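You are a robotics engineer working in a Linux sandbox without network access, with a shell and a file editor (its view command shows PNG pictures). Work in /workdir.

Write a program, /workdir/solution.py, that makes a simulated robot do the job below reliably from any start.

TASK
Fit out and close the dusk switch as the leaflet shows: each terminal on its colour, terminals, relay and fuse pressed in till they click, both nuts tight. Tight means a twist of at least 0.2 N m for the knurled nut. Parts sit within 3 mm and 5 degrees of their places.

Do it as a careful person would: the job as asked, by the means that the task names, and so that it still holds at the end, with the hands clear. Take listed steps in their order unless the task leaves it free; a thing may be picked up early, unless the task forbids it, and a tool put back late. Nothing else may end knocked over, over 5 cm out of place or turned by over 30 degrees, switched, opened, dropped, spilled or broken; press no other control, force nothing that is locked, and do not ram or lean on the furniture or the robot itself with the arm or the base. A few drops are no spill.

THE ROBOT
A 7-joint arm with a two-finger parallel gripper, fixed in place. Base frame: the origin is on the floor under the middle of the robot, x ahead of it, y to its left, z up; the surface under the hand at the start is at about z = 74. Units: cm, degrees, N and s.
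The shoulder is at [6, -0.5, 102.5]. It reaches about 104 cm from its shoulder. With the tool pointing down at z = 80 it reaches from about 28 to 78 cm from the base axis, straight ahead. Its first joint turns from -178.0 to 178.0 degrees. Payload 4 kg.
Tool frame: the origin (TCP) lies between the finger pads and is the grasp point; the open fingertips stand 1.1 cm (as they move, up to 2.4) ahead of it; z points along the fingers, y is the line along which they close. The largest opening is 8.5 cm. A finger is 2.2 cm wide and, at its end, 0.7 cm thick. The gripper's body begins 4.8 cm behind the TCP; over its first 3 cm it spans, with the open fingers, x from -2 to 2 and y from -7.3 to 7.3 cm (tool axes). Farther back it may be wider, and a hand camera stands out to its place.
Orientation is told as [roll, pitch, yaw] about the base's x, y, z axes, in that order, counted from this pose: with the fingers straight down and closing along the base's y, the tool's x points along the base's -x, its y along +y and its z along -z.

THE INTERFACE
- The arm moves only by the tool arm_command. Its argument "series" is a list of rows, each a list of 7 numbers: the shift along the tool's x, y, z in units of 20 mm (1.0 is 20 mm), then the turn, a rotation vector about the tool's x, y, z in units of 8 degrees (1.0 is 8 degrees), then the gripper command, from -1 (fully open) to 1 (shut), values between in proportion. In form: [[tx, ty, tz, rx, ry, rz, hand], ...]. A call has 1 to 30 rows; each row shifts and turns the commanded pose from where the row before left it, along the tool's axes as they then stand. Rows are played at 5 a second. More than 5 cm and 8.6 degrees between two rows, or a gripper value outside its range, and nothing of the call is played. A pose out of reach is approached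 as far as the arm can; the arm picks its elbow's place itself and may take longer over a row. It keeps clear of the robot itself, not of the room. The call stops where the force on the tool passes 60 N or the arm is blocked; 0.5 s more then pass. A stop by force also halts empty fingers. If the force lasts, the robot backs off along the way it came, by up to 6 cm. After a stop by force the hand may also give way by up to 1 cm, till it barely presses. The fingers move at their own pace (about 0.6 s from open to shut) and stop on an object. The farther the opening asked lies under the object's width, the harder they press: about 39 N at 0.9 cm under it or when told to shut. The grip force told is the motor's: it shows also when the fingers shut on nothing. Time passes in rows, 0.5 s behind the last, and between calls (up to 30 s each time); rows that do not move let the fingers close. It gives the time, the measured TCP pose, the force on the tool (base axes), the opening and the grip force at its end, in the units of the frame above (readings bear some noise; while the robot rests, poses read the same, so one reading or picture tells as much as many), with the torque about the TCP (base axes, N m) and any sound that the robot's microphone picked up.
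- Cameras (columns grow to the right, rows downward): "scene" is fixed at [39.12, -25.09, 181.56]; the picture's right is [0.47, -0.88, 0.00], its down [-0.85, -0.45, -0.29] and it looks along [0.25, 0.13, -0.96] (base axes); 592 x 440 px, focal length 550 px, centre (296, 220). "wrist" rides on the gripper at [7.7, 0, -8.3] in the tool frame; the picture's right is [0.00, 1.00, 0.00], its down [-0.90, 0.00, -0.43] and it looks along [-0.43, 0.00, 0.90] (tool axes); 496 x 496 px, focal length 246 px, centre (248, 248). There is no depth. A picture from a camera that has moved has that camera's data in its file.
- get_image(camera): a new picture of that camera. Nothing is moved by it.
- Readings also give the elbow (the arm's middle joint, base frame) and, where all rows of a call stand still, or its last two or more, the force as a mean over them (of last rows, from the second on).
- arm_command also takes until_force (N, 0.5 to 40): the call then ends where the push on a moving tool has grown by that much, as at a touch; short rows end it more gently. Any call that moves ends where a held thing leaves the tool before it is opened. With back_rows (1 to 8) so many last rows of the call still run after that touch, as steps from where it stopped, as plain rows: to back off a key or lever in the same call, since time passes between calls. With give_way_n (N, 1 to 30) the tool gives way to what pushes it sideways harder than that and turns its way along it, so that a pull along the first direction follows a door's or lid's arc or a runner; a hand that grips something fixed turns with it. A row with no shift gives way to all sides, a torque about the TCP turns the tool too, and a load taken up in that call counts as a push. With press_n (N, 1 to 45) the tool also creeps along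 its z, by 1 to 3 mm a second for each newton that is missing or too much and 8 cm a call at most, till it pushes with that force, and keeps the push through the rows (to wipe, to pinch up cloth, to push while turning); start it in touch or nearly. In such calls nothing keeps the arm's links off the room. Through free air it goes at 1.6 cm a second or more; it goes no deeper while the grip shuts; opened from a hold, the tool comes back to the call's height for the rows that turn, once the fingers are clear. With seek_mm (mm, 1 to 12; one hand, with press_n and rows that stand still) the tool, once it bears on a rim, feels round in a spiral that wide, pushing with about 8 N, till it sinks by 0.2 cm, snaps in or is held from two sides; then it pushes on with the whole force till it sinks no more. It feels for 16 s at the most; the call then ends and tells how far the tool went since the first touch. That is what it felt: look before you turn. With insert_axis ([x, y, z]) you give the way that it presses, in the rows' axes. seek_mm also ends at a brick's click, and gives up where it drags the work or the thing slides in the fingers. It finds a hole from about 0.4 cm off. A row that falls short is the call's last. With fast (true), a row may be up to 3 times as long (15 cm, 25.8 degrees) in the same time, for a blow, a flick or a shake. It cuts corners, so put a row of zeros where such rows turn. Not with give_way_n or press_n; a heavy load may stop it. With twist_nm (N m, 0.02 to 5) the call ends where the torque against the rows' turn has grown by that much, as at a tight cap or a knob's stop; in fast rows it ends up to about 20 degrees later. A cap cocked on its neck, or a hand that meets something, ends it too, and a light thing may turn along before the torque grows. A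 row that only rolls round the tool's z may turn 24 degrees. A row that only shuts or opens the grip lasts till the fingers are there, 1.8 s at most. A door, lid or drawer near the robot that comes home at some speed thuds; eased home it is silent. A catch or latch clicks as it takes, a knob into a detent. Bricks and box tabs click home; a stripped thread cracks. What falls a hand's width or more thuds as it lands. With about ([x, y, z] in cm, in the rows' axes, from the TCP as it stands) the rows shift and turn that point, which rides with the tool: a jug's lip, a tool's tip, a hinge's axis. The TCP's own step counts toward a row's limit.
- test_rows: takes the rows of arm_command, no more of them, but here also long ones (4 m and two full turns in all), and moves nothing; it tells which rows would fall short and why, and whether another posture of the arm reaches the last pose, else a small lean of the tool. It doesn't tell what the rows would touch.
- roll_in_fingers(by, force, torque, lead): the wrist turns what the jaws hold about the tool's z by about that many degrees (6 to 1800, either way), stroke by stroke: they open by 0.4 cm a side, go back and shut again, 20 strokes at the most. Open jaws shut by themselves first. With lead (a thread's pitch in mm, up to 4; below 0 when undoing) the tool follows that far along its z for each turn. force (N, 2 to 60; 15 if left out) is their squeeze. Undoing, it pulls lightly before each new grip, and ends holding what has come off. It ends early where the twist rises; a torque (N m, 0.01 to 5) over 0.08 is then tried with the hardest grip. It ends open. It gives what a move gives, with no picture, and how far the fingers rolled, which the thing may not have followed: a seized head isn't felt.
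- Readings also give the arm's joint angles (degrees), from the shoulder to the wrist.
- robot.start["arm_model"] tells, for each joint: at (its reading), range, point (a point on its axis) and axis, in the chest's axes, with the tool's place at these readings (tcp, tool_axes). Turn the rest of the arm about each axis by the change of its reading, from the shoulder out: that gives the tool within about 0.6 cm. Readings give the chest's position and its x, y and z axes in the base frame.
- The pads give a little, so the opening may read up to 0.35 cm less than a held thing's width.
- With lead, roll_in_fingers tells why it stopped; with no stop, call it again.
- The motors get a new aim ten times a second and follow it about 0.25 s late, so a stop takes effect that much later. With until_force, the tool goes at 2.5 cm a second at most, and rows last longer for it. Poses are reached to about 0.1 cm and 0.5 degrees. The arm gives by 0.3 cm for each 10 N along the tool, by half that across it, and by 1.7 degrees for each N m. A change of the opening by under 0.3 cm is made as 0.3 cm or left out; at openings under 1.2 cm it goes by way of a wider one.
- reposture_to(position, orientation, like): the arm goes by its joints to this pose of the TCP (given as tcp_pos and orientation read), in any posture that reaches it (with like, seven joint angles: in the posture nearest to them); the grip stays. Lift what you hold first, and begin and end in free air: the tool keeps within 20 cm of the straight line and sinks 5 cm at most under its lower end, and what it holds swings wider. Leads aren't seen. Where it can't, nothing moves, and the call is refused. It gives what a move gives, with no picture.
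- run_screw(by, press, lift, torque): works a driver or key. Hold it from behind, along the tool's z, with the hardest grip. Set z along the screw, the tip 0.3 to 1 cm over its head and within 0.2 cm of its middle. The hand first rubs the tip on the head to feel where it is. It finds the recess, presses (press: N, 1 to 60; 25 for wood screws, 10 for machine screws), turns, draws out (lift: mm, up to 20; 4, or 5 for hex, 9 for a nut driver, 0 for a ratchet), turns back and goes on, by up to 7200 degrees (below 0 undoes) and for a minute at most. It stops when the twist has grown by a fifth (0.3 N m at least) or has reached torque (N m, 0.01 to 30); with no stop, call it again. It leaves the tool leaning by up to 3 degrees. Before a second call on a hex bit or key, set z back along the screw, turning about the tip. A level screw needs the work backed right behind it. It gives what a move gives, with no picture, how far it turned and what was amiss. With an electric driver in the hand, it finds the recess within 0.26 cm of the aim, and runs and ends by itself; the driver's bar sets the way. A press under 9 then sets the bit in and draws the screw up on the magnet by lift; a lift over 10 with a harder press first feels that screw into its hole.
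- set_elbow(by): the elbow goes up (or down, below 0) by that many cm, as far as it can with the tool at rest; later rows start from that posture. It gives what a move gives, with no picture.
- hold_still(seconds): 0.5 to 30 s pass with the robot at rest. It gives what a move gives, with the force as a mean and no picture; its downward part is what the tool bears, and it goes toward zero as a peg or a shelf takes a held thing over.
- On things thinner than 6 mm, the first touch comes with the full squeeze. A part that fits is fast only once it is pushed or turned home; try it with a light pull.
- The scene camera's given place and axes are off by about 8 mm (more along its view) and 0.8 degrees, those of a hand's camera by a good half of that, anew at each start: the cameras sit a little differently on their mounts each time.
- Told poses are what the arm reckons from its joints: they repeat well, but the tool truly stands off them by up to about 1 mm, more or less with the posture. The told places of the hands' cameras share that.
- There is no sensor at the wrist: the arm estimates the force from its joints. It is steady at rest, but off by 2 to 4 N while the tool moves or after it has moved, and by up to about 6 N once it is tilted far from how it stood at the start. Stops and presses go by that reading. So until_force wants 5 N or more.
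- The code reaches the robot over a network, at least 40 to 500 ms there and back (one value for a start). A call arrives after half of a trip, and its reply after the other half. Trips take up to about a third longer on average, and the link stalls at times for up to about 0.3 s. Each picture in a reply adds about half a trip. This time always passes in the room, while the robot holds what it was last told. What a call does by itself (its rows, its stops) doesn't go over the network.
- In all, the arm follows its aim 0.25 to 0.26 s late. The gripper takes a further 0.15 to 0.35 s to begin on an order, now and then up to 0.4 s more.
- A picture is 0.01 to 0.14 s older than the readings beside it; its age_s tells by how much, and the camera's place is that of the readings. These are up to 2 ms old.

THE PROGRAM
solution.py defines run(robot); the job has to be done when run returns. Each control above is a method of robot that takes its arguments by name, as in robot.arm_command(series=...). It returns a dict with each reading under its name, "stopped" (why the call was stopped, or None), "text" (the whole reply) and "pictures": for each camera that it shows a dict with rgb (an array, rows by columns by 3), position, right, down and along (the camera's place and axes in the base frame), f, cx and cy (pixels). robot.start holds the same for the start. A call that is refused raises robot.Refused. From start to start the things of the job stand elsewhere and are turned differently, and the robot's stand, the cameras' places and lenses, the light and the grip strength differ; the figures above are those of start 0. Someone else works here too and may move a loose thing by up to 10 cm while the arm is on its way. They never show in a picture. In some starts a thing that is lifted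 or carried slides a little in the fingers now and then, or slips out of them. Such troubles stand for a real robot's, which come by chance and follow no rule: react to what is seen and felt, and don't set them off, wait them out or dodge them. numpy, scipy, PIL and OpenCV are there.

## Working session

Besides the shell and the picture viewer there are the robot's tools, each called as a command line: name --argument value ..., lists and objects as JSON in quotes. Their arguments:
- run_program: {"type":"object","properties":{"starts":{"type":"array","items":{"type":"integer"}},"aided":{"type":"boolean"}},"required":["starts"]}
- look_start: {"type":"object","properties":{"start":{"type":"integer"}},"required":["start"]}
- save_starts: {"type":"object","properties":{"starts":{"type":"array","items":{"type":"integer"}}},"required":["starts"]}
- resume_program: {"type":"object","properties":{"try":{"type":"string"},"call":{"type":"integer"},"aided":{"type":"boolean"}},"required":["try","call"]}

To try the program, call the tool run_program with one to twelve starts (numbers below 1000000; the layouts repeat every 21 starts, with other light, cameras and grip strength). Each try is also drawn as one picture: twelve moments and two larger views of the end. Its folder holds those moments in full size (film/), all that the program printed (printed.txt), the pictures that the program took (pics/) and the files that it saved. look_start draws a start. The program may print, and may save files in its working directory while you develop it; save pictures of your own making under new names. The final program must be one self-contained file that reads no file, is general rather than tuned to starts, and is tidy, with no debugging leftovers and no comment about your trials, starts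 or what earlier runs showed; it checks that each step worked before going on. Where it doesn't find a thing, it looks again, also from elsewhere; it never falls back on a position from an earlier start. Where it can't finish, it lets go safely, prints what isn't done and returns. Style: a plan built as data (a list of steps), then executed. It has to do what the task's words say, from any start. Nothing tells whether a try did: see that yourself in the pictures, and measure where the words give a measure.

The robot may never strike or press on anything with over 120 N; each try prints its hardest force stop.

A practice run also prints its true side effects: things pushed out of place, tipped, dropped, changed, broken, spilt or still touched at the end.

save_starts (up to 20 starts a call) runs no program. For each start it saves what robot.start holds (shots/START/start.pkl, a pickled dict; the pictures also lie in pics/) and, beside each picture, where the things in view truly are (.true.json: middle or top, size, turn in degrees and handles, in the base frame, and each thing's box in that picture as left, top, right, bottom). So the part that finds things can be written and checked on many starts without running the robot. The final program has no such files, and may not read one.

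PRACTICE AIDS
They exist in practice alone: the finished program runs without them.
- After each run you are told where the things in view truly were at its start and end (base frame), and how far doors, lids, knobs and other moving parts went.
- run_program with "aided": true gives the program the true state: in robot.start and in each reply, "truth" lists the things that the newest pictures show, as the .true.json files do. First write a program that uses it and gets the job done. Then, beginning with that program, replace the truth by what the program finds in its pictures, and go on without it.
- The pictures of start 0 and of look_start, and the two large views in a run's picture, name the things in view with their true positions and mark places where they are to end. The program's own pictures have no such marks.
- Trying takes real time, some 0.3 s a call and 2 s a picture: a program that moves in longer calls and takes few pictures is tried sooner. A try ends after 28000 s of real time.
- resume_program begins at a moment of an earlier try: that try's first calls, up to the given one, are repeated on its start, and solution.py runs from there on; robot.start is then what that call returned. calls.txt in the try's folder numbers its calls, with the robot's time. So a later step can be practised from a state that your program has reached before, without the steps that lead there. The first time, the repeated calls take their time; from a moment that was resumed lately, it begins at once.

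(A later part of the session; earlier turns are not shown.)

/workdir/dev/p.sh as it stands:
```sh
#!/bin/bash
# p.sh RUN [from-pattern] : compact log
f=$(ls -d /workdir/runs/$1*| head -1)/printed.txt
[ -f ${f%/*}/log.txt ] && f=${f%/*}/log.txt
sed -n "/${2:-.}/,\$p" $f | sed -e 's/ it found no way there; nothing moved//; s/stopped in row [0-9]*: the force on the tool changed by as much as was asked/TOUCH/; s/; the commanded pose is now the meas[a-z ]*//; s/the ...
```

```bash
cd /workdir; W=150 dev/p.sh 020_start7 | sed '/== yellowT/q' | grep "goal tool\|press_n\|until_force': 8" | tail -28; W=150 dev/p.sh 020_start7 | grep "plan.*T at.*FINAL"; W=150 dev/p.sh 020_start8 "== yellowT" | head -3;  W=150 dev/p.sh 020_start8  | grep "goal tool\|press_n\|until_force': 8" | head -14
```

```text
 #285 arm_ {'until_force': 8} [64.04 -5.75 79.22] F [2. -0. 3.] w 2.6 
 #286 arm_ {'press_n': 14} [64.09 -5.76 79.21] F [-1. 0. 14.] w 2.6 
 #287 arm_ {'press_n': 20} [64.08 -5.76 79.2] F [-2. 0. 20.] w 2.6 
 #288 arm_ {'press_n': 25} [64.08 -5.76 79.2] F [-4. 0. 25.] w 2.6 
 #289 arm_ {'press_n': 30} [64.08 -5.76 79.19] F [-5. 0. 31.] w 2.6 
 #290 arm_ {'press_n': 30} [64.07 -5.76 79.18] F [-4. 1. 30.] w 2.6 
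 #296 arm_ {'until_force': 8} [63.49 -5.66 81.11] F [0. 0. 1.] w 0.0 TOUCH
 #297 arm_ {'press_n': 16} [63.52 -5.68 81.08] F [-4. 1. 16.] w 0.0 
 #298 arm_ {'press_n': 24} [63.67 -5.69 81.08] F [-5. 0. 24.] w 0.0 
 #299 arm_ {'press_n': 32} [63.66 -5.69 81.04] F [-8. 0. 32.] w 0.0 
 #300 arm_ {'press_n': 39} [63.65 -5.69 81.03] F [-8. 1. 39.] w 0.0 
 #301 arm_ {'press_n': 45} [63.64 -5.7 81.03] F [-9. 0. 45.] w 0.0 
 #302 arm_ {'press_n': 45} [63.47 -5.69 80.98] F [-7. 0. 44.] w 0.0 heard: snap
 goal tool [59.48 -4.78 80.04]
 #378 arm_ {'until_force': 8} [59.49 -4.78 80.19] F [0. 1. 3.] w 2.6 
 #379 arm_ {'press_n': 14} [59.49 -4.76 80.17] F [-4. 1. 14.] w 2.6 
 #380 arm_ {'press_n': 20} [59.49 -4.74 80.16] F [-5. 1. 21.] w 2.6 
 #381 arm_ {'press_n': 25} [59.51 -4.75 80.14] F [-6. 2. 24.] w 2.6 
 #382 arm_ {'press_n': 30} [59.63 -4.75 80.] F [-5. 1. 29.] w 2.6 
 #383 arm_ {'press_n': 30} [59.65 -4.76 79.95] F [-4. 0. 29.] w 2.6 
 #389 arm_ {'until_force': 8} [60.26 -4.92 81.11] F [0. 2. 1.] w 0.0 TOUCH
 #390 arm_ {'press_n': 16} [60.32 -4.93 81.1] F [-4. 1. 16.] w 0.0 
 #391 arm_ {'press_n': 24} [60.43 -4.93 81.09] F [-5. 1. 24.] w 0.0 
 #392 arm_ {'press_n': 32} [60.41 -4.93 81.05] F [-6. 1. 33.] w 0.0 
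 #393 arm_ {'press_n': 39} [60.41 -4.93 81.04] F [-8. 1. 39.] w 0.0 
 #394 arm_ {'press_n': 45} [60.38 -4.94 81.03] F [-8. 1. 45.] w 0.0 
 #395 arm_ {'press_n': 45} [60.37 -4.93 81.02] F [-7. 1. 45.] w 0.0 
 #396 arm_ {'press_n': 45} [60.21 -4.92 80.97] F [-8. 0. 45.] w 0.0 heard: snap
plan blackT at[32.95 -34.6 75.49] lean0 w1.2/2.4/2.4 tilt 0>0 goal[61.82 -5.29 77.06] lean0 FINAL 0s
plan redT at[32.94 -34.59 75.5] lean0 w2.6/3.8/3.8 tilt 0>0 goal[63.47 -5.7 77.04] lean0 FINAL 1s
plan yellowT at[33.05 34.41 75.48] lean0 w2.6/3.8/3.8 tilt 0>0 goal[60.1 -4.93 77.] lean0 FINAL 1s
 goal tool [65.16 -0.55 79.06]
 #260 arm_ {'until_force': 8} [65.22 -0.49 79.25] F [1. -1. 4.] w 1.2 
 #261 arm_ {'press_n': 14} [65.22 -0.5 79.24] F [-3. -1. 14.] w 1.2 
 #262 arm_ {'press_n': 20} [65.21 -0.5 79.23] F [-5. -0. 21.] w 1.2 
 #263 arm_ {'press_n': 25} [65.21 -0.5 79.23] F [-6. -0. 24.] w 1.2 
 #264 arm_ {'press_n': 30} [65.2 -0.5 79.22] F [-7. 0. 30.] w 1.2 
 #265 arm_ {'press_n': 30} [65.19 -0.5 79.21] F [-5. -1. 30.] w 1.2 
 #273 arm_ {'until_force': 8} [65.19 -0.68 81.11] F [-1. -2. 1.] w 0.0 TOUCH
 #274 arm_ {'press_n': 16} [65.25 -0.73 81.1] F [-5. -3. 16.] w 0.0 
 #275 arm_ {'press_n': 24} [65.32 -0.75 81.09] F [-6. -3. 25.] w 0.0 
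 #276 arm_ {'press_n': 32} [65.3 -0.74 81.05] F [-8. -2. 32.] w 0.0 
 #277 arm_ {'press_n': 39} [65.28 -0.74 81.03] F [-8. -1. 39.] w 0.0 
 #278 arm_ {'press_n': 45} [65.16 -0.71 80.98] F [-12. -1. 45.] w 0.0 heard: snap
 goal tool [67.23 -1.49 78.93]
```

```bash
cd /workdir; W=150 dev/p.sh 020_start7 "#289 " | head -18 | cut -c1-110; W=150 dev/p.sh 020_start1 | grep -A3 "heard: snap" | cut -c1-110 | head -20
```

```text
 #289 arm_ {'press_n': 30} [64.08 -5.76 79.19] F [-5. 0. 31.] w 2.6 
 #290 arm_ {'press_n': 30} [64.07 -5.76 79.18] F [-4. 1. 30.] w 2.6 
 #291 arm_ [64.16 -5.73 79.12] F [0. 1. -1.] w 3.75 
 #292 arm_ [63.83 -5.73 82.85] F [1. 1. -0.] w 3.75 
 #293 repo [63.42 -5.69 87.41] F [-0. -1. -1.] w 3.75 
 #294 arm_ [63.44 -5.7 87.28] F [-1. -0. -0.] w 0.0 
 #295 arm_ [63.42 -5.68 82.32] F [2. 0. -0.] w 0.0 
 #296 arm_ {'until_force': 8} [63.49 -5.66 81.11] F [0. 0. 1.] w 0.0 TOUCH
 #297 arm_ {'press_n': 16} [63.52 -5.68 81.08] F [-4. 1. 16.] w 0.0 
 #298 arm_ {'press_n': 24} [63.67 -5.69 81.08] F [-5. 0. 24.] w 0.0 
 #299 arm_ {'press_n': 32} [63.66 -5.69 81.04] F [-8. 0. 32.] w 0.0 
 #300 arm_ {'press_n': 39} [63.65 -5.69 81.03] F [-8. 1. 39.] w 0.0 
 #301 arm_ {'press_n': 45} [63.64 -5.7 81.03] F [-9. 0. 45.] w 0.0 
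 #302 arm_ {'press_n': 45} [63.47 -5.69 80.98] F [-7. 0. 44.] w 0.0 heard: snap
 #303 arm_ [63.03 -5.67 83.96] F [1. 2. -1.] w 0.0 
 #304 arm_ [63.03 -5.68 83.96] F [1. 1. -1.] w 4.0 
== redT #304 clock 638 cpu 27
#311 inspect yellowT m1.12/2 d[0. 0. -0.04] lean90.0 true[-0.02 0.02 0.06] tilt90
 #280 arm_ {'press_n': 25} [67.81 -2.05 79.2] F [-7. -1. 26.] w 1.2 heard: snap
 #281 arm_ [67.87 -2.03 79.13] F [-0. -0. 0.] w 2.35 
 #282 arm_ [67.54 -2.08 82.93] F [-1. -0. -0.] w 2.35 
== blackT #282 clock 650 cpu 26
--
 #349 arm_ {'press_n': 30} [69.96 -1.17 79.11] F [-7. 0. 31.] w 2.59 heard: snap
 #350 arm_ [69.93 -1.18 79.1] F [-1. -0. -1.] w 3.77 
 #351 arm_ [69.63 -1.14 82.33] F [-1. -0. 0.] w 3.77 
== redT #351 clock 769 cpu 29
--
 #584 arm_ {'press_n': 25} [65.67 -2.89 80.08] F [-8. 1. 24.] w 2.59 heard: snap
 #585 arm_ [65.67 -2.89 80.08] F [-0. 0. 0.] w 3.77 
 #586 arm_ [65.59 -2.88 84.03] F [-2. -0. -1.] w 3.77 
== yellowT #586 clock 1191 cpu 42
--
 #661 arm_ {'press_n': 30} [63.63 -5.34 80.32] F [-6. 1. 29.] w 2.21 heard: snap
 #662 arm_ [63.62 -5.34 80.32] F [-2. -1. 0.] w 3.36 
 #663 arm_ [63.28 -5.32 83.89] F [-1. 0. -1.] w 3.36 
== relay #663 clock 1358 cpu 45
--
```

```bash
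cd /workdir; cat runs/020*/log.txt | grep " host d" | awk '{print $3=="grommet"||$4=="grommet"?"grommet":($4=="nut"?"nut":$4=="terminal"?"terminal":$3), $NF}' | sort | awk '{if(!($1 in m)){m[$1]=$2; print}}'; grep -h "round: case" runs/020*/log.txt | awk '{print $5}' | sort | head -3; ls runs/00[2-4]*/ | head -40
```

```text
fuse e0.00
grommet e0.72
lid e0.71
nut e0.75
relay e0.79
terminal e0.78
0.71
0.72
0.73
runs/002_start7/:
calls.txt
film
film.png
pics
printed.txt
solution.py

runs/003_start7/:
calls.txt
film
film.png
pics
printed.txt
solution.py

runs/004_start7/:
calls.txt
film
film.png
log.pkl
pics
printed.txt
solution.py

runs/004_start8/:
calls.txt
film
film.png
log.pkl
pics
printed.txt
solution.py
```

```bash
cd /workdir; wc -l src/*.py; cat src/00_head.py src/a_geom.py src/b_shapes.py src/b_zkinds.py
```

```text
   12 src/00_head.py
  173 src/a_geom.py
  108 src/b_shapes.py
  100 src/b_zkinds.py
  170 src/c_vision.py
  324 src/d_arm.py
  195 src/e_find.py
  174 src/f_scout.py
  200 src/g_plan.py
  176 src/h_job.py
  136 src/i_run.py
 1768 total
"""Fits out and closes the dusk switch: terminals, relay, fuse, grommets, lid and nuts, in the leaflet's order."""
import contextlib
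import functools
import itertools
from dataclasses import dataclass
from operator import itemgetter

import cv2
import numpy as np
from scipy import ndimage
from scipy.spatial import ConvexHull
from scipy.spatial.transform import Rotation
# ----------------------------------------------------------------------------- geometry
X, Y, Z = np.eye(3)
TABLE = 74.0


def unit(v):
    return np.asarray(v, float) / np.linalg.norm(v)


def pose(R=None, t=(0, 0, 0)):
    T = np.eye(4)
    if R is not None:
        T[:3, :3] = R
    T[:3, 3] = t
    return T


def shift(*t):
    return pose(None, np.ravel(t))


def turn(axis, degrees):
    return pose(Rotation.from_rotvec(np.asarray(axis) * np.radians(degrees)).as_matrix())


def flat_pose(x, y, z, yaw):
    return shift(x, y, z) @ turn(Z, yaw)


def inv(T):
    return pose(T[:3, :3].T, -T[:3, :3].T @ T[:3, 3])


def apply(T, points):
    return np.asarray(points, float) @ T[:3, :3].T + T[:3, 3]


def nudge(T, d):
    """T shifted by d[:3] and turned about its own origin by the rotation vector d[3:] (outer axes)."""
    return pose(Rotation.from_rotvec(d[3:]).as_matrix() @ T[:3, :3], T[:3, 3] + d[:3])


def gap(A, B):
    """Distance (cm) and angle (degrees) between two poses."""
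    cosine = (np.trace(A[:3, :3].T @ B[:3, :3]) - 1) / 2
    return np.linalg.norm(A[:3, 3] - B[:3, 3]), np.degrees(np.arccos(np.clip(cosine, -1, 1)))


def heading(v):
    return np.degrees(np.arctan2(v[1], v[0]))


def lean(T):
    """Degrees between a pose's z axis and the vertical."""
    return np.degrees(np.arccos(np.clip(T[2, 2], -1, 1)))


def is_level(T):
    """Whether one of a pose's axes stands upright."""
    return np.abs(T[2, :3]).max() > np.cos(np.radians(0.5))


def turn_onto(T, direction):
    """T turned about its origin by the least angle that lays one of its axes along the direction."""
    along = direction @ T[:3, :3]
    nearest = np.abs(along).argmax()
    rotation = Rotation.align_vectors([direction], [np.sign(along[nearest]) * T[:3, nearest]])[0]
    return pose(rotation.as_matrix() @ T[:3, :3], T[:3, 3])


def box(x0, x1, y0, y1, z0, z1):
    lo, hi = np.sort([[x0, y0, z0], [x1, y1, z1]], axis=0)
    return np.r_[(lo + hi) / 2, (hi - lo) / 2, 0]


def block(x, y, wx, wy, z0, z1):
    return box(x - wx / 2, x + wx / 2, y - wy / 2, y + wy / 2, z0, z1)


def rod(x, y, radius, z0, z1):
    return np.r_[x, y, (z0 + z1) / 2, radius, radius, (z1 - z0) / 2, 1]


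def loop(points):
    points = np.asarray(points, float)
    return np.stack([points, np.roll(points, -1, 0)], 1)


def rectangle(x, y, wx, wy, z):
    return loop([(x + i * wx / 2, y + j * wy / 2, z) for i, j in ((-1, -1), (1, -1), (1, 1), (-1, 1))])


def circle(x, y, radius, z):
    a = np.linspace(0, 2 * np.pi, 24, endpoint=False)
    return loop(np.c_[x + radius * np.cos(a), y + radius * np.sin(a), np.full(24, z)])


def outline(solid):
    """The edges of a box or the two rims of a rod."""
    x, y, z, hx, hy, hz, is_rod = solid
    if is_rod:
        return np.r_[circle(x, y, hx, z - hz), circle(x, y, hx, z + hz)]
    low, high = (rectangle(x, y, 2 * hx, 2 * hy, z + s * hz) for s in (-1, 1))
    return np.r_[low, high, np.stack([low[:, 0], high[:, 0]], 1)]


def prism(*profiles):
    """The edges of a body that is given by level cuts, each a list of its corners."""
    rings = [np.array(profile, float) for profile in profiles]
    return np.concatenate([loop(ring) for ring in rings] + [np.stack(pair, 1) for pair in zip(rings, rings[1:])])


class Shape:
    """A rigid thing: boxes and upright rods that fill it, and the edges that a camera can see on it."""

    def __init__(self, solids, edges=None, marks=(), spacing=0.15):
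        self.solids = np.array(solids)
        self.spacing = spacing
        self.edges = np.concatenate([*(map(outline, self.solids) if edges is None else edges), *marks])
        along = self.edges[:, 1] - self.edges[:, 0]
        lengths = np.linalg.norm(along, axis=1)
        counts = np.maximum(1, np.round(lengths / spacing - 1)).astype(int)
        self.owner = np.repeat(np.arange(len(counts)), counts)
        self.part = np.concatenate([np.arange(1, n + 1) / (n + 1) for n in counts])
        self.points = self.edges[self.owner, 0] + self.part[:, None] * along[self.owner]
        self.tangents = (along / lengths[:, None])[self.owner]
        self.corners = np.unique(np.concatenate([outline(s)[:, 0] for s in self.solids]), axis=0)
        self.probes = np.r_[self.points, self.corners]
        self.low, self.high = self.corners.min(0), self.corners.max(0)
        self.middle, self.radius = (self.low + self.high) / 2, np.linalg.norm(self.high - self.low) / 2

    def hides(self, eye, points, shrink=0.02):
        """Which points lie behind the shape as seen from the eye (all in the shape's frame)."""
        start = (eye - self.solids[:, :3])[None]
        ray = (points - eye)[:, None] + 1e-9
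        half = self.solids[None, :, 3:6] - shrink
        a, b = (-half - start) / ray, (half - start) / ray
        near, far = np.minimum(a, b).max(2), np.maximum(a, b).min(2)
        qa = (ray[..., :2] ** 2).sum(2)
        qb = (ray[..., :2] * start[..., :2]).sum(2)
        root = np.sqrt(np.maximum(qb ** 2 - qa * ((start[..., :2] ** 2).sum(2) - half[..., 0] ** 2), 0))
        is_rod = self.solids[:, 6] > 0
        near = np.where(is_rod, np.maximum(near, (-qb - root) / qa), near)
        far = np.where(is_rod, np.minimum(far, (-qb + root) / qa), far)
        return ((near < far) & (near < 1) & (far > 0)).any(1)

    def distance(self, points):
        """Distance of points from the shape, negative inside."""
        d = np.abs(points[:, None] - self.solids[None, :, :3])
        is_rod = self.solids[:, 6] > 0
        d[:, is_rod, 0] = np.hypot(d[:, is_rod, 0], d[:, is_rod, 1])
        d[:, is_rod, 1] = -1e3
        d -= self.solids[None, :, 3:6]
        return (np.linalg.norm(np.maximum(d, 0), axis=2) + np.minimum(d.max(2), 0)).min(1)

    def nearest(self, points, enough):
        """The least distance of the points from the shape, counted up to enough."""
        near = points[(np.abs(points - self.middle) < self.high - self.middle + enough).all(1)]
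        return self.distance(near).min(initial=enough) if len(near) else enough

    def seen_from(self, eye):
        """Points and tangents of the edges in sight, with the contours of rods."""
        points, tangents = [self.points], [self.tangents]
        for x, y, z, r, _, hz, _ in self.solids[self.solids[:, 6] > 0]:
            away = np.hypot(eye[0] - x, eye[1] - y)
            heights = z + np.arange(self.spacing - hz, hz - self.spacing / 2, self.spacing)
            for side in (-1, 1) if away > 2 * r else ():
                a = np.arctan2(eye[1] - y, eye[0] - x) + side * np.arccos(r / away)
                points.append(np.outer(heights, Z) + [x + r * np.cos(a), y + r * np.sin(a), 0])
                tangents.append(np.tile(Z, (len(heights), 1)))
        points, tangents = np.concatenate(points), np.concatenate(tangents)
        keep = ~self.hides(eye, points)
        return points[keep], tangents[keep]
# ----------------------------------------------------------------------------- the things of the job
BAYS_X = (-0.4, -2.1, -3.8)
STUD_Y, STUD_TOP = 5.6, 8.1
FLOOR, BAY_TOP, SOCKET_TOP, NOTCH_FOOT, WALL_TOP = 1.6, 2.5, 2.8, 2.4, 4.0
RELAY_XY, FUSE_XY, NOTCH_X = (3.0, 1.5), (3.0, -2.2), 6.8
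BOARD_TOP, POCKET_TOP = 0.87, 2.0
FUSE_POCKET = shift(4.5, 5, POCKET_TOP + 1.08)


def case_shape():
    solids = [block(0, 0, 17, 13.6, 0, 0.95), block(0, 0, 14, 9, 0, FLOOR),
              block(*RELAY_XY, 3.24, 2.64, 0, SOCKET_TOP), block(*FUSE_XY, 3.24, 1.44, 0, SOCKET_TOP)]
    edges = [rectangle(0, 0, 17.03, 13.58, 0.95), rectangle(BAYS_X[1], 0, 5.24, 3.25, BAY_TOP),
             rectangle(*RELAY_XY, 3.25, 2.64, SOCKET_TOP), rectangle(*FUSE_XY, 3.24, 1.44, SOCKET_TOP),
             rectangle(RELAY_XY[0], RELAY_XY[1] + 0.6, 0.55, 0.15, SOCKET_TOP)]
    for x in BAYS_X:
        edges += [rectangle(x, 0, 1.2, 2.6, BAY_TOP), rectangle(x, 0, 1.2, 5.58, FLOOR + 0.01)]
    for s in (-1, 1):
        rim = [(-7, 4.5), (7, 4.5), (7, 0.8), (6.6, 0.8), (6.6, 4.1), (-6.6, 4.1), (-6.6, 0.8), (-7, 0.8)]
        solids += [block(0, 4.3 * s, 14, 0.4, 0, WALL_TOP), block(NOTCH_X * s, 0, 0.4, 9, 0, NOTCH_FOOT),
                   block(NOTCH_X * s, 2.65, 0.4, 3.7, 0, WALL_TOP), block(NOTCH_X * s, -2.65, 0.4, 3.7, 0, WALL_TOP),
                   rod(0, STUD_Y * s, 0.72, 0, 5.92), rod(0, STUD_Y * s, 0.25, 5.92, STUD_TOP),
                   block(BAYS_X[1], 1.47 * s, 5.2, 0.26, 0, BAY_TOP),
                   block(BAYS_X[1] + 2.47 * s, 0, 0.26, 3.2, 0, BAY_TOP),
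                   block(BAYS_X[1] + 0.85 * s, 0, 0.42, 3.2, 0, BAY_TOP)]
        edges += [loop([(x, y * s, WALL_TOP) for x, y in rim]), rectangle(NOTCH_X * s, 0, 0.4, 1.6, NOTCH_FOOT),
                  circle(0, STUD_Y * s, 0.72, 5.92),
                  rectangle(RELAY_XY[0] + 0.7 * s, RELAY_XY[1] - 0.3, 0.15, 0.55, SOCKET_TOP),
                  rectangle(FUSE_XY[0] + 0.8 * s, FUSE_XY[1], 0.85, 0.15, SOCKET_TOP)]
    return Shape(solids, edges, spacing=0.25)


def lid_shape():
    body, collar = block(0, 0, 14, 9, 0, 2.8), rod(0, 0, 1.6, 2.8, 4.4)
    ears = [rod(0, s * STUD_Y, 1.15, 1.95, 2.75) for s in (-1, 1)]
    rims = [circle(0, s * STUD_Y, r, 2.75) for s in (-1, 1) for r in (1.15, 0.34)]
    return Shape([body, collar, *ears, rod(0, 0, 0.9, 4.4, 5.4)], [outline(body), outline(collar), *rims], spacing=0.25)


def board_shape(pockets):
    solids = [block(0, 0, 22, 28, 0, BOARD_TOP)]
    edges = [rectangle(0, 0, 22, 28, BOARD_TOP)]
    for x, y, top, (wide, long), (hole_wide, hole_long) in pockets:
        for s in (-1, 1):
            solids += [box(x + s * hole_wide / 2, x + s * wide / 2, y - long / 2, y + long / 2, 0, top),
                       box(x - wide / 2, x + wide / 2, y + s * hole_long / 2, y + s * long / 2, 0, top)]
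        edges += [outline(block(x, y, wide, long, BOARD_TOP, top)), rectangle(x, y, hole_wide, hole_long, top)]
    return Shape(solids, edges, spacing=0.3)


def chamfered(x, wx, wy, half, inset, rise):
    """The solids and edges of a block whose foot is chamfered."""
    cuts = [rectangle(x, 0, wx - 2 * i, wy - 2 * i, z)[:, 0] for i, z in ((0, half), (0, rise - half), (inset, -half))]
    return [block(x, 0, wx, wy, rise - half, half), block(x, 0, wx - 2 * inset, wy - 2 * inset, -half, 0)], prism(*cuts)


def terminal_shape():
    solids, edges = chamfered(0, 1.2, 2.6, 1.5, 0.155, 0.165)
    return Shape(solids, [edges], [circle(0, y, 0.36, 1.5) for y in (-0.7, 0.7)])


def grommet_shape():
    waist = [(0.25, 0.77), (0.25, 1.2), (0.65, 1.2), (0.65, -1.2), (0.25, -1.2), (0.25, -0.77)]
    solids = [block(0, 0, 0.5, 1.54, -0.55, 0.98)]
    edges = [loop([(s * x, s * y, 0.98) for s in (1, -1) for x, y in waist]), np.delete(outline(solids[0]), range(4, 8), 0)]
    for s in (-1, 1):
        flange, flange_edges = chamfered(0.45 * s, 0.4, 2.4, 0.98, 0.1, 0.2)
        solids += flange
        edges += [flange_edges[4:], *(circle(0, 0.1, r, 0.66 * s)[..., [2, 0, 1]] for r in (0.28, 0.51))]
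    return Shape(solids, edges)


CASE = case_shape()
LID = lid_shape()
CLOSING_BOARD = board_shape([])
ELECTRICS_BOARD = board_shape([(x, -6, 1.7, (2.92, 4.32), (1.35, 2.75)) for x in (-6, 0, 6)] +
                              [(-4, 5, POCKET_TOP, (3.3, 3.1), (1.75, 1.55)),
                               (*FUSE_POCKET[:2, 3], POCKET_TOP, (4.1, 1.82), (2.52, 0.22))])
LEAFLET = Shape([box(-21, 21, 0, 12, 0, 30.4)], [loop([(-21, 0, 0), (21, 0, 0), (21, 0, 30.4), (-21, 0, 30.4)])], spacing=0.5)
TERMINAL = terminal_shape()
RELAY = Shape([block(0, 0, 2.56, 2.16, -1.38, 1.38), block(0, 0.6, 0.54, 0.16, -2.38, -1.38),
               *(block(x, -0.3, 0.16, 0.54, -2.38, -1.38) for x in (-0.7, 0.7))],
              marks=[loop([(0, 1, 1.39), (-0.62, -0.02, 1.39), (0.62, -0.02, 1.39)])])
FUSE = Shape([block(0, 0, 2.86, 0.85, -1.08, 1.08), *(block(x, 0, 0.83, 0.1, -2.1, -1.08) for x in (-0.8, 0.8))])
GROMMET = grommet_shape()
NUT = Shape([rod(0, 0, 1.32, -0.5, 0.5), rod(0, 0, 0.73, -1.0, -0.5)], marks=[circle(0, 0, 0.34, z) for z in (0.5, -1.0)])


def fingertip(opening):
    """How far the fingertips stand ahead of the TCP."""
    return np.sqrt(5.75 ** 2 - (opening / 2 - 0.55) ** 2) - 3.3


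def finger_solids(opening):
    tip, h = fingertip(opening), opening / 2
    return [box(-wide, wide, s * (h + inner), s * (h + outer), tip - back, tip - front) for s in (-1, 1)
            for wide, inner, outer, front, back in
            ((1.1, 0, 0.72, 0, 3.75), (0.8, 0.7, 1.35, 0.9, 3.75), (1.4, 0.1, 2.6, 3.75, 5.8))]


@functools.cache
def hand_shape(opening):
    """The hand, its camera and the wrist in the tool frame; all but the fingers with some room to spare."""
    tip = fingertip(opening)
    return Shape(finger_solids(opening) + [
        block(0, 0, 4.2, opening + 7.4, tip - 7.5, tip - 4.4), block(0, 0, 4.6, 14.8, -9.5, -4.6),
        rod(0, 0, 4.6, -14, -7.6), rod(0, 0, 5.2, -36, -14), box(4, 10.6, -2.8, 2.8, -13, -6.9),
        box(0, 8.5, -5.2, 5.2, -20, -13)], spacing=0.5)
# ----------------------------------------------------------------------------- the loose parts and how to hold them
@dataclass
class Grasps:
    """Ways to hold a part: tool poses in its frame, the widths held, and how firm each hold is (0 to 1)."""
    tools: np.ndarray
    widths: np.ndarray
    firmness: np.ndarray


@dataclass(eq=False)
class Kind:
    """A sort of loose part. Its z points up when it is fitted.

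    body is its main solid, twins are the turns that leave it the same, and handles are pairs of opposite faces,
    each as a frame whose y is the line to close along and the half sizes of the block between them. sides are the
    axes that can point up while it lies on the table, and entry is how deep it goes into its seat.
    """
    shape: Shape
    body: np.ndarray
    twins: list
    handles: list
    sides: list
    entry: float

    def skin(self):
        """Points spread evenly over the body, and their normals scaled by the area each stands for."""
        corners = outline(self.body)[:, 0]
        hull = ConvexHull(corners)
        triangles = corners[hull.simplices]
        areas = np.linalg.norm(np.cross(triangles[:, 1] - triangles[:, 0], triangles[:, 2] - triangles[:, 0]), axis=1)
        count, rng = 260, np.random.default_rng(0)
        which = np.searchsorted(np.cumsum(areas), (np.arange(count) + 0.5) / count * areas.sum())
        points = np.einsum('nk,nkj->nj', rng.dirichlet(np.ones(3), count), triangles[which])
        return points, hull.equations[which, :3] * hull.area / count

    def same(self, A, B, distance, angle):
        """Whether two poses of the part differ by less than so much, its symmetries allowed for."""
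        return any(np.less(gap(A @ twin, B), (distance, angle)).all() for twin in self.twins)

    def grasps(self):
        found = []
        for frame, half in self.handles:
            narrow = half[0] < 0.2
            face = np.array(list(itertools.product(np.linspace(-0.9, 0.9, 10), [0], np.linspace(-0.9, 0.9, 10)))) * half
            full = min(1, 2.2 * 1.9 / (4 * half[0] * half[2]))
            for flip, angle in itertools.product((0, 180), range(0, 360, 15 if narrow else 5)):
                aim = turn(Z, flip) @ turn(Y, angle)
                across, _, along = (face @ aim[:3, :3]).T
                for side, depth in itertools.product((0,) if narrow else (0, -0.3, 0.3, -0.6, 0.6),
                                                     along.min() + np.arange(0.6, 2.7, 0.15)):
                    covered = (np.abs(across - side) < 1.1) & (along < depth)
                    if covered.mean() > 0.25 * full and depth < along.max() + 0.4:
                        askew = np.linalg.norm(face[covered].mean(0))
                        found.append((frame @ aim @ shift(side, 0, depth - fingertip(2 * half[1])), 2 * half[1],
                                      min(1, covered.mean() / full) - 0.1 * askew - 0.1 * abs(side)))
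        tools, widths, firmness = map(np.array, zip(*found))
        free = np.ones(len(tools), bool)
        for x, side in itertools.product((-1.1, 1.1), (-1, 1)):
            corner = np.c_[np.full(len(tools), x), side * (widths / 2 + 0.3), fingertip(widths), np.ones(len(tools))]
            free &= self.shape.distance(np.einsum('nij,nj->ni', tools, corner)[:, :3]) > 0.15
        return Grasps(tools[free], widths[free], firmness[free])


def flat_handles(body, *axes):
    frames = {'x': turn(Z, 90), 'y': np.eye(4), 'z': turn(X, 90)}
    return [(frames[axis], np.abs(body[3:6] @ frames[axis][:3, :3])) for axis in axes]


def round_handles(solid):
    return [(shift(solid[:3]) @ turn(Z, angle), np.array([0.15, solid[3], solid[5]])) for angle in range(0, 180, 15)]


def block_kind(shape, body, twins, axes, sides, entry):
    return Kind(shape, body, twins, flat_handles(body, *axes), sides, entry)


HALF_TURNS = [np.eye(4), turn(Z, 180)]
TERMINAL_KIND = block_kind(TERMINAL, block(0, 0, 1.2, 2.6, -1.5, 1.5), HALF_TURNS, 'xyz', [X, -X, Y, -Y], 0.9)
RELAY_KIND = block_kind(RELAY, RELAY.solids[0], [np.eye(4)], 'xy', [X, -X, Y, -Y], 1.0)
FUSE_KIND = block_kind(FUSE, FUSE.solids[0], HALF_TURNS, 'xy', [Y, -Y], 1.02)
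GROMMET_KIND = block_kind(GROMMET, block(0, 0, 1.3, 2.4, -0.98, 0.98), HALF_TURNS, 'xyz', [X, -X, Y, -Y], 2.03)
NUT_KIND = Kind(NUT, NUT.solids[0], [turn(Z, angle) for angle in range(0, 360, 15)], round_handles(NUT.solids[0]),
                [apply(turn(Z, angle) @ turn(Y, 55), Z) for angle in range(0, 360, 30)], 1.35)
LID_KIND = Kind(LID, LID.solids[0], HALF_TURNS, round_handles(LID.solids[1]), [], 2.15)


@dataclass(eq=False)
class Part:
    name: str
    kind: Kind
    colour: str


PARTS = {part.name: part for part in [
    *(Part(f'{colour} terminal', TERMINAL_KIND, colour) for colour in ('yellow', 'black', 'red')),
    Part('relay', RELAY_KIND, 'blue'), Part('fuse', FUSE_KIND, 'green'), Part('lid', LID_KIND, 'pale'),
    *(Part(f'{which} grommet', GROMMET_KIND, 'black') for which in ('first', 'second')),
    *(Part(f'{which} nut', NUT_KIND, 'yellow') for which in ('first', 'second'))]}
```

```bash
cd /workdir; cat src/d_arm.py
```

```text
# ----------------------------------------------------------------------------- the arm
DOWN = turn(Y, 180)
CAMERA_IN_TOOL = shift(7.69, 0, -8.29) @ turn(Y, -25.47) @ turn(Z, 90)
WIDE_OPEN = 8.5
SIDEWAYS_GIVE = 0.015


class Trouble(Exception):
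    """A step didn't work out; it may be tried again."""


class NoWay(Trouble):
    """The arm has no free way to a pose; nothing was moved."""


def spin(axes, angles):
    """Rotation matrices about one axis by many angles (radians)."""
    return Rotation.from_rotvec(np.multiply.outer(angles, axes)).as_matrix()


class Kinematics:
    """The arm's joints, from the model that the robot tells."""

    def __init__(self, start, world):
        self.world = world
        model = start['arm_model']
        chest = pose(np.array(start['chest axes']).T, start['chest position'])
        self.zero = np.array(model['at'])
        self.limits = np.array(model['range'])
        self.points = apply(chest, model['point'])
        self.axes = np.array([unit(chest[:3, :3] @ axis) for axis in model['axis']])
        self.tool = chest @ pose(Rotation.from_matrix(np.array(model['tool_axes']).T).as_matrix(), model['tcp'])
        self.shoulder = np.r_[self.points[0, :2], self.points[1, 2]]
        self.upper, self.fore, self.hand = 42.08, 31.43, 30.95

    def forward(self, q):
        """Tool poses, joint points and joint axes for rows of joint angles."""
        T = np.tile(np.eye(4), (len(q), 1, 1))
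        points, axes = [], []
        for point, axis, angles in zip(self.points, self.axes, np.radians(q - self.zero).T):
            points.append(T[:, :3, :3] @ point + T[:, :3, 3])
            axes.append(T[:, :3, :3] @ axis)
            step = np.tile(np.eye(4), (len(q), 1, 1))
            step[:, :3, :3] = spin(axis, angles)
            step[:, :3, 3] = point - step[:, :3, :3] @ point
            T = T @ step
        return T @ self.tool, np.stack(points, 1), np.stack(axes, 1)

    def postures(self, T):
        """Elbow-up postures for a tool pose, one for each swing of the elbow, and how awkward each is."""
        swing = np.radians(np.arange(-60, 61, 10))
        span = T[:3, 3] - self.hand * T[:3, 2] - self.shoulder
        far = np.linalg.norm(span)
        bend = (far ** 2 - self.upper ** 2 - self.fore ** 2) / (2 * self.upper * self.fore)
        if not -0.75 < bend < np.cos(np.radians(16)):
            return np.zeros((len(swing), 7)), np.full(len(swing), np.inf)
        ahead = span / far
        up = unit(Z - ahead[2] * ahead)
        along = (self.upper ** 2 - self.fore ** 2 + far ** 2) / (2 * far)
        elbow = ahead * along + np.sqrt(self.upper ** 2 - along ** 2) * (
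            np.outer(np.cos(swing), up) + np.outer(np.sin(swing), np.cross(ahead, up)))
        R, q = np.tile(np.eye(3), (len(swing), 1, 1)), []
        for sense, link in ((1, elbow), (-1, span - elbow), (-1, T[:3, 2])):
            d = np.einsum('nji,nj->ni', R, np.broadcast_to(link, elbow.shape))
            about, off = np.arctan2(d[:, 1], d[:, 0]), np.arctan2(np.hypot(d[:, 0], d[:, 1]), d[:, 2])
            R = R @ spin(Z, about) @ spin(Y, off)
            q += [sense * about, off]
        d = R.transpose(0, 2, 1) @ T[:3, 0]
        q = np.degrees(np.stack(q + [-np.arctan2(-d[:, 1], -d[:, 0])], 1))
        room = np.minimum(q - self.limits[:, 0], self.limits[:, 1] - q).min(1)
        cost = swing ** 2 + np.exp((12 - room) / 6) + np.exp((18 - q[:, 5]) / 6) + np.exp((bend - 0.95) / 0.04)
        cost += 0.5 * np.radians(q[:, 2]) ** 2 + 0.2 * np.radians(q[:, 4]) ** 2
        elbow += self.shoulder
        return q, np.where((room > 7) & (elbow[:, 2] > TABLE + 25) & (self.world.off_walls(elbow) > 10), cost, np.inf)

    def effort(self, *poses):
        """How awkward it is to pass these poses in one posture; infinite where that can't be done."""
        return self.passage(poses)[1].min()

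    def passage(self, poses):
        q, cost = self.postures(poses[0])
        for T in poses[1:]:
            other, other_cost = self.postures(T)
            cost = np.where(np.abs(other - q).max(1) < 75, np.maximum(cost, other_cost), np.inf)
        return q, cost

    def exact(self, q, T):
        """The joint angles near q that put the tool at T."""
        for _ in range(5):
            (now,), (points,), (axes,) = self.forward(q[None])
            error = np.r_[(T[:3, 3] - now[:3, 3]) / 30, Rotation.from_matrix(T[:3, :3] @ now[:3, :3].T).as_rotvec()]
            J = np.r_[np.cross(axes, now[:3, 3] - points).T / 30, axes.T]
            q = q + np.degrees(J.T @ np.linalg.solve(J @ J.T + 1e-4 * np.eye(6), error))
        return q


class World:
    """Where the things stand, as far as they have been seen."""

    def __init__(self):
        self.things = {}
        self.middle = None

    def put(self, name, shape, T, views=()):
        self.things[name] = Thing(name, shape, T, tuple(views))

    def others(self, *names):
        return [thing for name, thing in self.things.items() if name not in names]

    def off_walls(self, points):
        """How far points are from what may stand behind and beside the table, in whose middle the case is."""
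        if self.middle is None:
            return np.full(points.shape[:-1], np.inf)
        off = points - self.middle
        return np.minimum(36 - off[..., 0], 65 - np.abs(off[..., 1]))

    def at_work(self, points):
        """Which points are on the part of the table where things of the job can be."""
        off = points - self.middle
        return (np.abs(off[..., 0] + 6) < 32) & (np.abs(off[..., 1]) < 50) & (np.linalg.norm(points[..., :2], axis=-1) < 98)

    def over_case(self, point):
        return bool((np.abs(apply(inv(self.things['case'].pose), point))[:2] < (8, 7)).all())

    def ground(self, point):
        """The height of the table or board under a point."""
        boards = [thing for thing in self.others() if thing.name.endswith('board')]
        return TABLE + BOARD_TOP * any((np.abs(apply(inv(b.pose), point)) < b.shape.high)[:2].all() for b in boards)

    def clearance(self, shape, T, ignore=(), enough=3.0):
        """The least distance of a shape from the table, the walls and the things, counted up to enough."""
        things, back = self.others(*ignore), inv(T)
        corners = apply(T, shape.corners)
        least = min(enough, corners[:, 2].min() - TABLE, self.off_walls(corners).min())
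        middles = np.reshape([apply(back @ thing.pose, thing.shape.middle) for thing in things], (-1, 3))
        for thing, away in zip(things, shape.distance(middles)):
            if least >= 0 and away - thing.shape.radius < least:
                between = back @ thing.pose
                least = thing.shape.nearest(apply(inv(between), shape.probes), least)
                least = shape.nearest(apply(between, thing.shape.corners), least)
        return least


class Arm:
    """Moves the tool and keeps the newest readings."""

    def __init__(self, robot, world):
        self.robot, self.world = robot, world
        self.kinematics = Kinematics(robot.start, world)
        self.camera = Camera()
        self.reading = robot.start
        self.asked = WIDE_OPEN
        self.load = None
        self.heard = ''
        self.bumps = 0

    @property
    def tool(self):
        R = Rotation.from_euler('xyz', self.reading['orientation'], degrees=True).as_matrix()
        return pose(R, self.reading['tcp_pos']) @ DOWN

    @property
    def opening(self):
        return self.reading['gripper_width']

    @property
    def clicked(self):
        """Whether something has snapped home, and not come out again, since the sounds were last forgotten."""
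        return self.heard.rfind('snap') > self.heard.rfind('pop')

    @property
    def joints(self):
        return np.array(self.reading['joint angles'])

    def call(self, control, **arguments):
        try:
            self.reading = getattr(self.robot, control)(**arguments)
        except self.robot.Refused as refusal:
            raise NoWay(f'{control} was refused: {refusal}') from refusal
        self.heard += str(self.reading.get('heard', ''))
        self.bumps += 'passed its limit' in str(self.reading['stopped'])
        return self.reading

    def play(self, rows, **options):
        """Plays rows of six numbers (cm and degrees in the tool's axes) with the present grip."""
        grip = float(np.clip(1 - 2 * self.asked / WIDE_OPEN, -1, 1))
        series = [[float(v) for v in np.asarray(row) / (2, 2, 2, 8, 8, 8)] + [grip] for row in rows]
        return self.call('arm_command', series=series, **options)

    def rest(self, rows=2, **options):
        return self.play(np.zeros((rows, 6)), **options)

    def grip(self, opening):
        self.asked = float(np.clip(opening, 0, WIDE_OPEN))
        return self.rest(4)

    def line(self, T, step=2.5, **options):
        """Goes straight to a pose by steps of at most that many cm; tells whether it went without a stop."""
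        now = self.tool
        distance, angle = gap(now, T)
        count = int(np.clip(np.ceil(max(distance / step, angle / 5)), 1, 30))
        twist = Rotation.from_matrix(now[:3, :3].T @ T[:3, :3]).as_rotvec() / count
        stride = now[:3, :3].T @ (T[:3, 3] - now[:3, 3]) / count
        rows = [np.r_[Rotation.from_rotvec(-k * twist).apply(stride), np.degrees(twist)] for k in range(count)]
        return not self.play(rows, **options)['stopped']

    def settle(self, T, tolerance=0.06, step=2.5):
        """Goes straight to a pose in free air and corrects what the joints' friction leaves over."""
        for _ in range(4):
            if not self.line(T, step):
                raise Trouble(f"the arm stopped on its way: {self.reading['stopped']}")
            distance, angle = gap(self.tool, T)
            if distance < tolerance and angle < 0.5:
                break
        if distance > 0.3 or angle > 1.5:
            raise Trouble('the arm fell short of a pose')

    def rise(self, height):
        self.line(shift(height * Z) @ self.tool, 1.0)

    def push(self, forces, is_home):
        """Presses along the tool with one force after another till the thing is home; tells whether it is.

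        The arm's give makes a push lean sideways, which would jam the thing, so each stage first eases that off.
        """
        for force in forces:
            if not is_home():
                rows = np.zeros((6, 6))
                rows[0, :2] = SIDEWAYS_GIVE * np.clip(self.reading['wrist_force'] @ self.tool[:3, :2], -8, 8)
                self.play(rows, press_n=force)
        return is_home()

    def clearance(self, T, opening=None, ignore=(), enough=3.0):
        """The room around the hand, and around what it holds, at a tool pose."""
        hand = hand_shape(round(self.opening if opening is None else opening, 1))
        room = self.world.clearance(hand, T, ignore, enough)
        if self.load:
            room = self.world.clearance(self.load.shape, T @ self.load.pose, ignore, room)
        return room

    def sweep_is_clear(self, q0, q1):
        """Whether the even turn of all joints from one posture to another passes through free air."""
        count = int(np.abs(q1 - q0).max() / 6) + 4
        tools = self.kinematics.forward(np.linspace(q0, q1, count))[0]
        path = tools[:, :3, 3]
        if np.linalg.norm(path - np.linspace(path[0], path[-1], count), axis=1).max() > 16:
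            return False
        if path[:, 2].min() < min(path[0, 2], path[-1, 2]) - 4:
            return False
        room = min(2.5, 0.8 * self.clearance(tools[0]), 0.8 * self.clearance(tools[-1]))
        return room > 0.4 and all(self.clearance(T, enough=room) >= room for T in tools[1:-1])

    def routes(self, q):
        """Chains of postures from the present one to q, the shortest first."""
        ends = []
        for posture in (self.joints, q):
            T = self.kinematics.forward(posture[None])[0][0]
            raised = [shift(0, 0, up) @ shift(-inward * unit(T[:3, 3] * (1, 1, 0))) @ T
                      for up, inward in ((7, 2), (14, 8))]
            ends.append([[]] + [[self.kinematics.exact(posture, R)] for R in raised if self.kinematics.effort(R) < np.inf])
        homes = [np.array([np.clip((self.joints[0] + q[0]) / 2, -30, 30), 15, 0, 88, 0, 77, roll])
                 for roll in ((self.joints[6] + q[6]) / 2, 0)]
        for middle in ([], homes[:1], homes[1:]):
            for first, last in itertools.product(*ends):
                yield first + middle + last + [q]

    def travel(self, T, *onward):
        """Goes through free air to T, in a posture that also suits the poses that are to follow."""
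        postures, costs = self.kinematics.passage((T, *onward))
        costs = costs + np.abs(postures - self.joints).max(1) / 400
        for k in np.argsort(costs)[:min(3, np.isfinite(costs).sum())]:
            for route in self.routes(self.kinematics.exact(postures[k], T)):
                if all(self.sweep_is_clear(a, b) for a, b in zip([self.joints] + route, route)):
                    with contextlib.suppress(NoWay):
                        for q in route:
                            self.reposture(q)
                        return
        raise NoWay('there is no free way for the arm')

    def go_home(self):
        """Goes to a posture high over the front of the table."""
        q = np.array([np.clip(heading(self.tool[:3, 3]), -30, 30), 15, 0, 88, 0, 77, self.joints[6]])
        self.reposture(q)

    def reposture(self, q):
        """Turns the joints to a posture; a long way that the robot refuses is gone in halves."""
        T = self.kinematics.forward(q[None])[0][0]
        angles = Rotation.from_matrix((T @ DOWN)[:3, :3]).as_euler('xyz', degrees=True)
        try:
            self.call('reposture_to', position=T[:3, 3].tolist(), orientation=angles.tolist(), like=q.tolist())
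        except NoWay:
            if np.abs(q - self.joints).max() < 60:
                raise
            self.reposture((q + self.joints) / 2)
            self.reposture(q)
        if self.reading['stopped'] or gap(self.tool, T)[0] > 1.5:
            raise Trouble(f"the arm didn't arrive: {self.reading['stopped']}")

    def picture(self):
        self.rest(1)
        picture = self.robot.get_image(camera='wrist')['pictures']['wrist']
        return View(picture, self.camera, self.tool, self.opening)

    def view_poses(self, point, bearing, slant, distance, rolls):
        """Tool poses from which the camera sees a point, slanted from the vertical towards a bearing."""
        towards = apply(turn(Z, bearing) @ turn(Y, slant), Z)
        eye = shift(point + distance * towards) @ turn(apply(turn(Z, bearing), Y), slant)
        aims = ((4, 0), (20, 0), (16, 22), (16, -22)) if distance < 30 else ((20, 0),)
        for roll, (pitch, side) in itertools.product(rolls, aims):
            yield eye @ turn(Z, roll) @ DOWN @ turn(Z, 90) @ turn(X, -pitch) @ turn(Y, side) @ inv(CAMERA_IN_TOOL)

    def look(self, point, bearing, slant, distance, rolls=range(0, 360, 20)):
        """A picture of a point from about that side, or None where the arm can't get there."""
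        for slant, distance in ((slant, distance), (slant, distance + 3), (0.6 * slant, distance + 5)):
            options = []
            for T in self.view_poses(np.asarray(point, float), bearing, slant, distance, rolls):
                cost = self.kinematics.effort(T) + gap(self.tool, T)[1] / 60 + (lean(T @ DOWN) / 30) ** 2
                options += [(cost, T)] if cost < np.inf else []
            for _, T in sorted(options, key=lambda option: option[0])[:25]:
                if self.clearance(T) > 2:
                    with contextlib.suppress(NoWay):
                        self.travel(T)
                        return self.picture()
        return None
```

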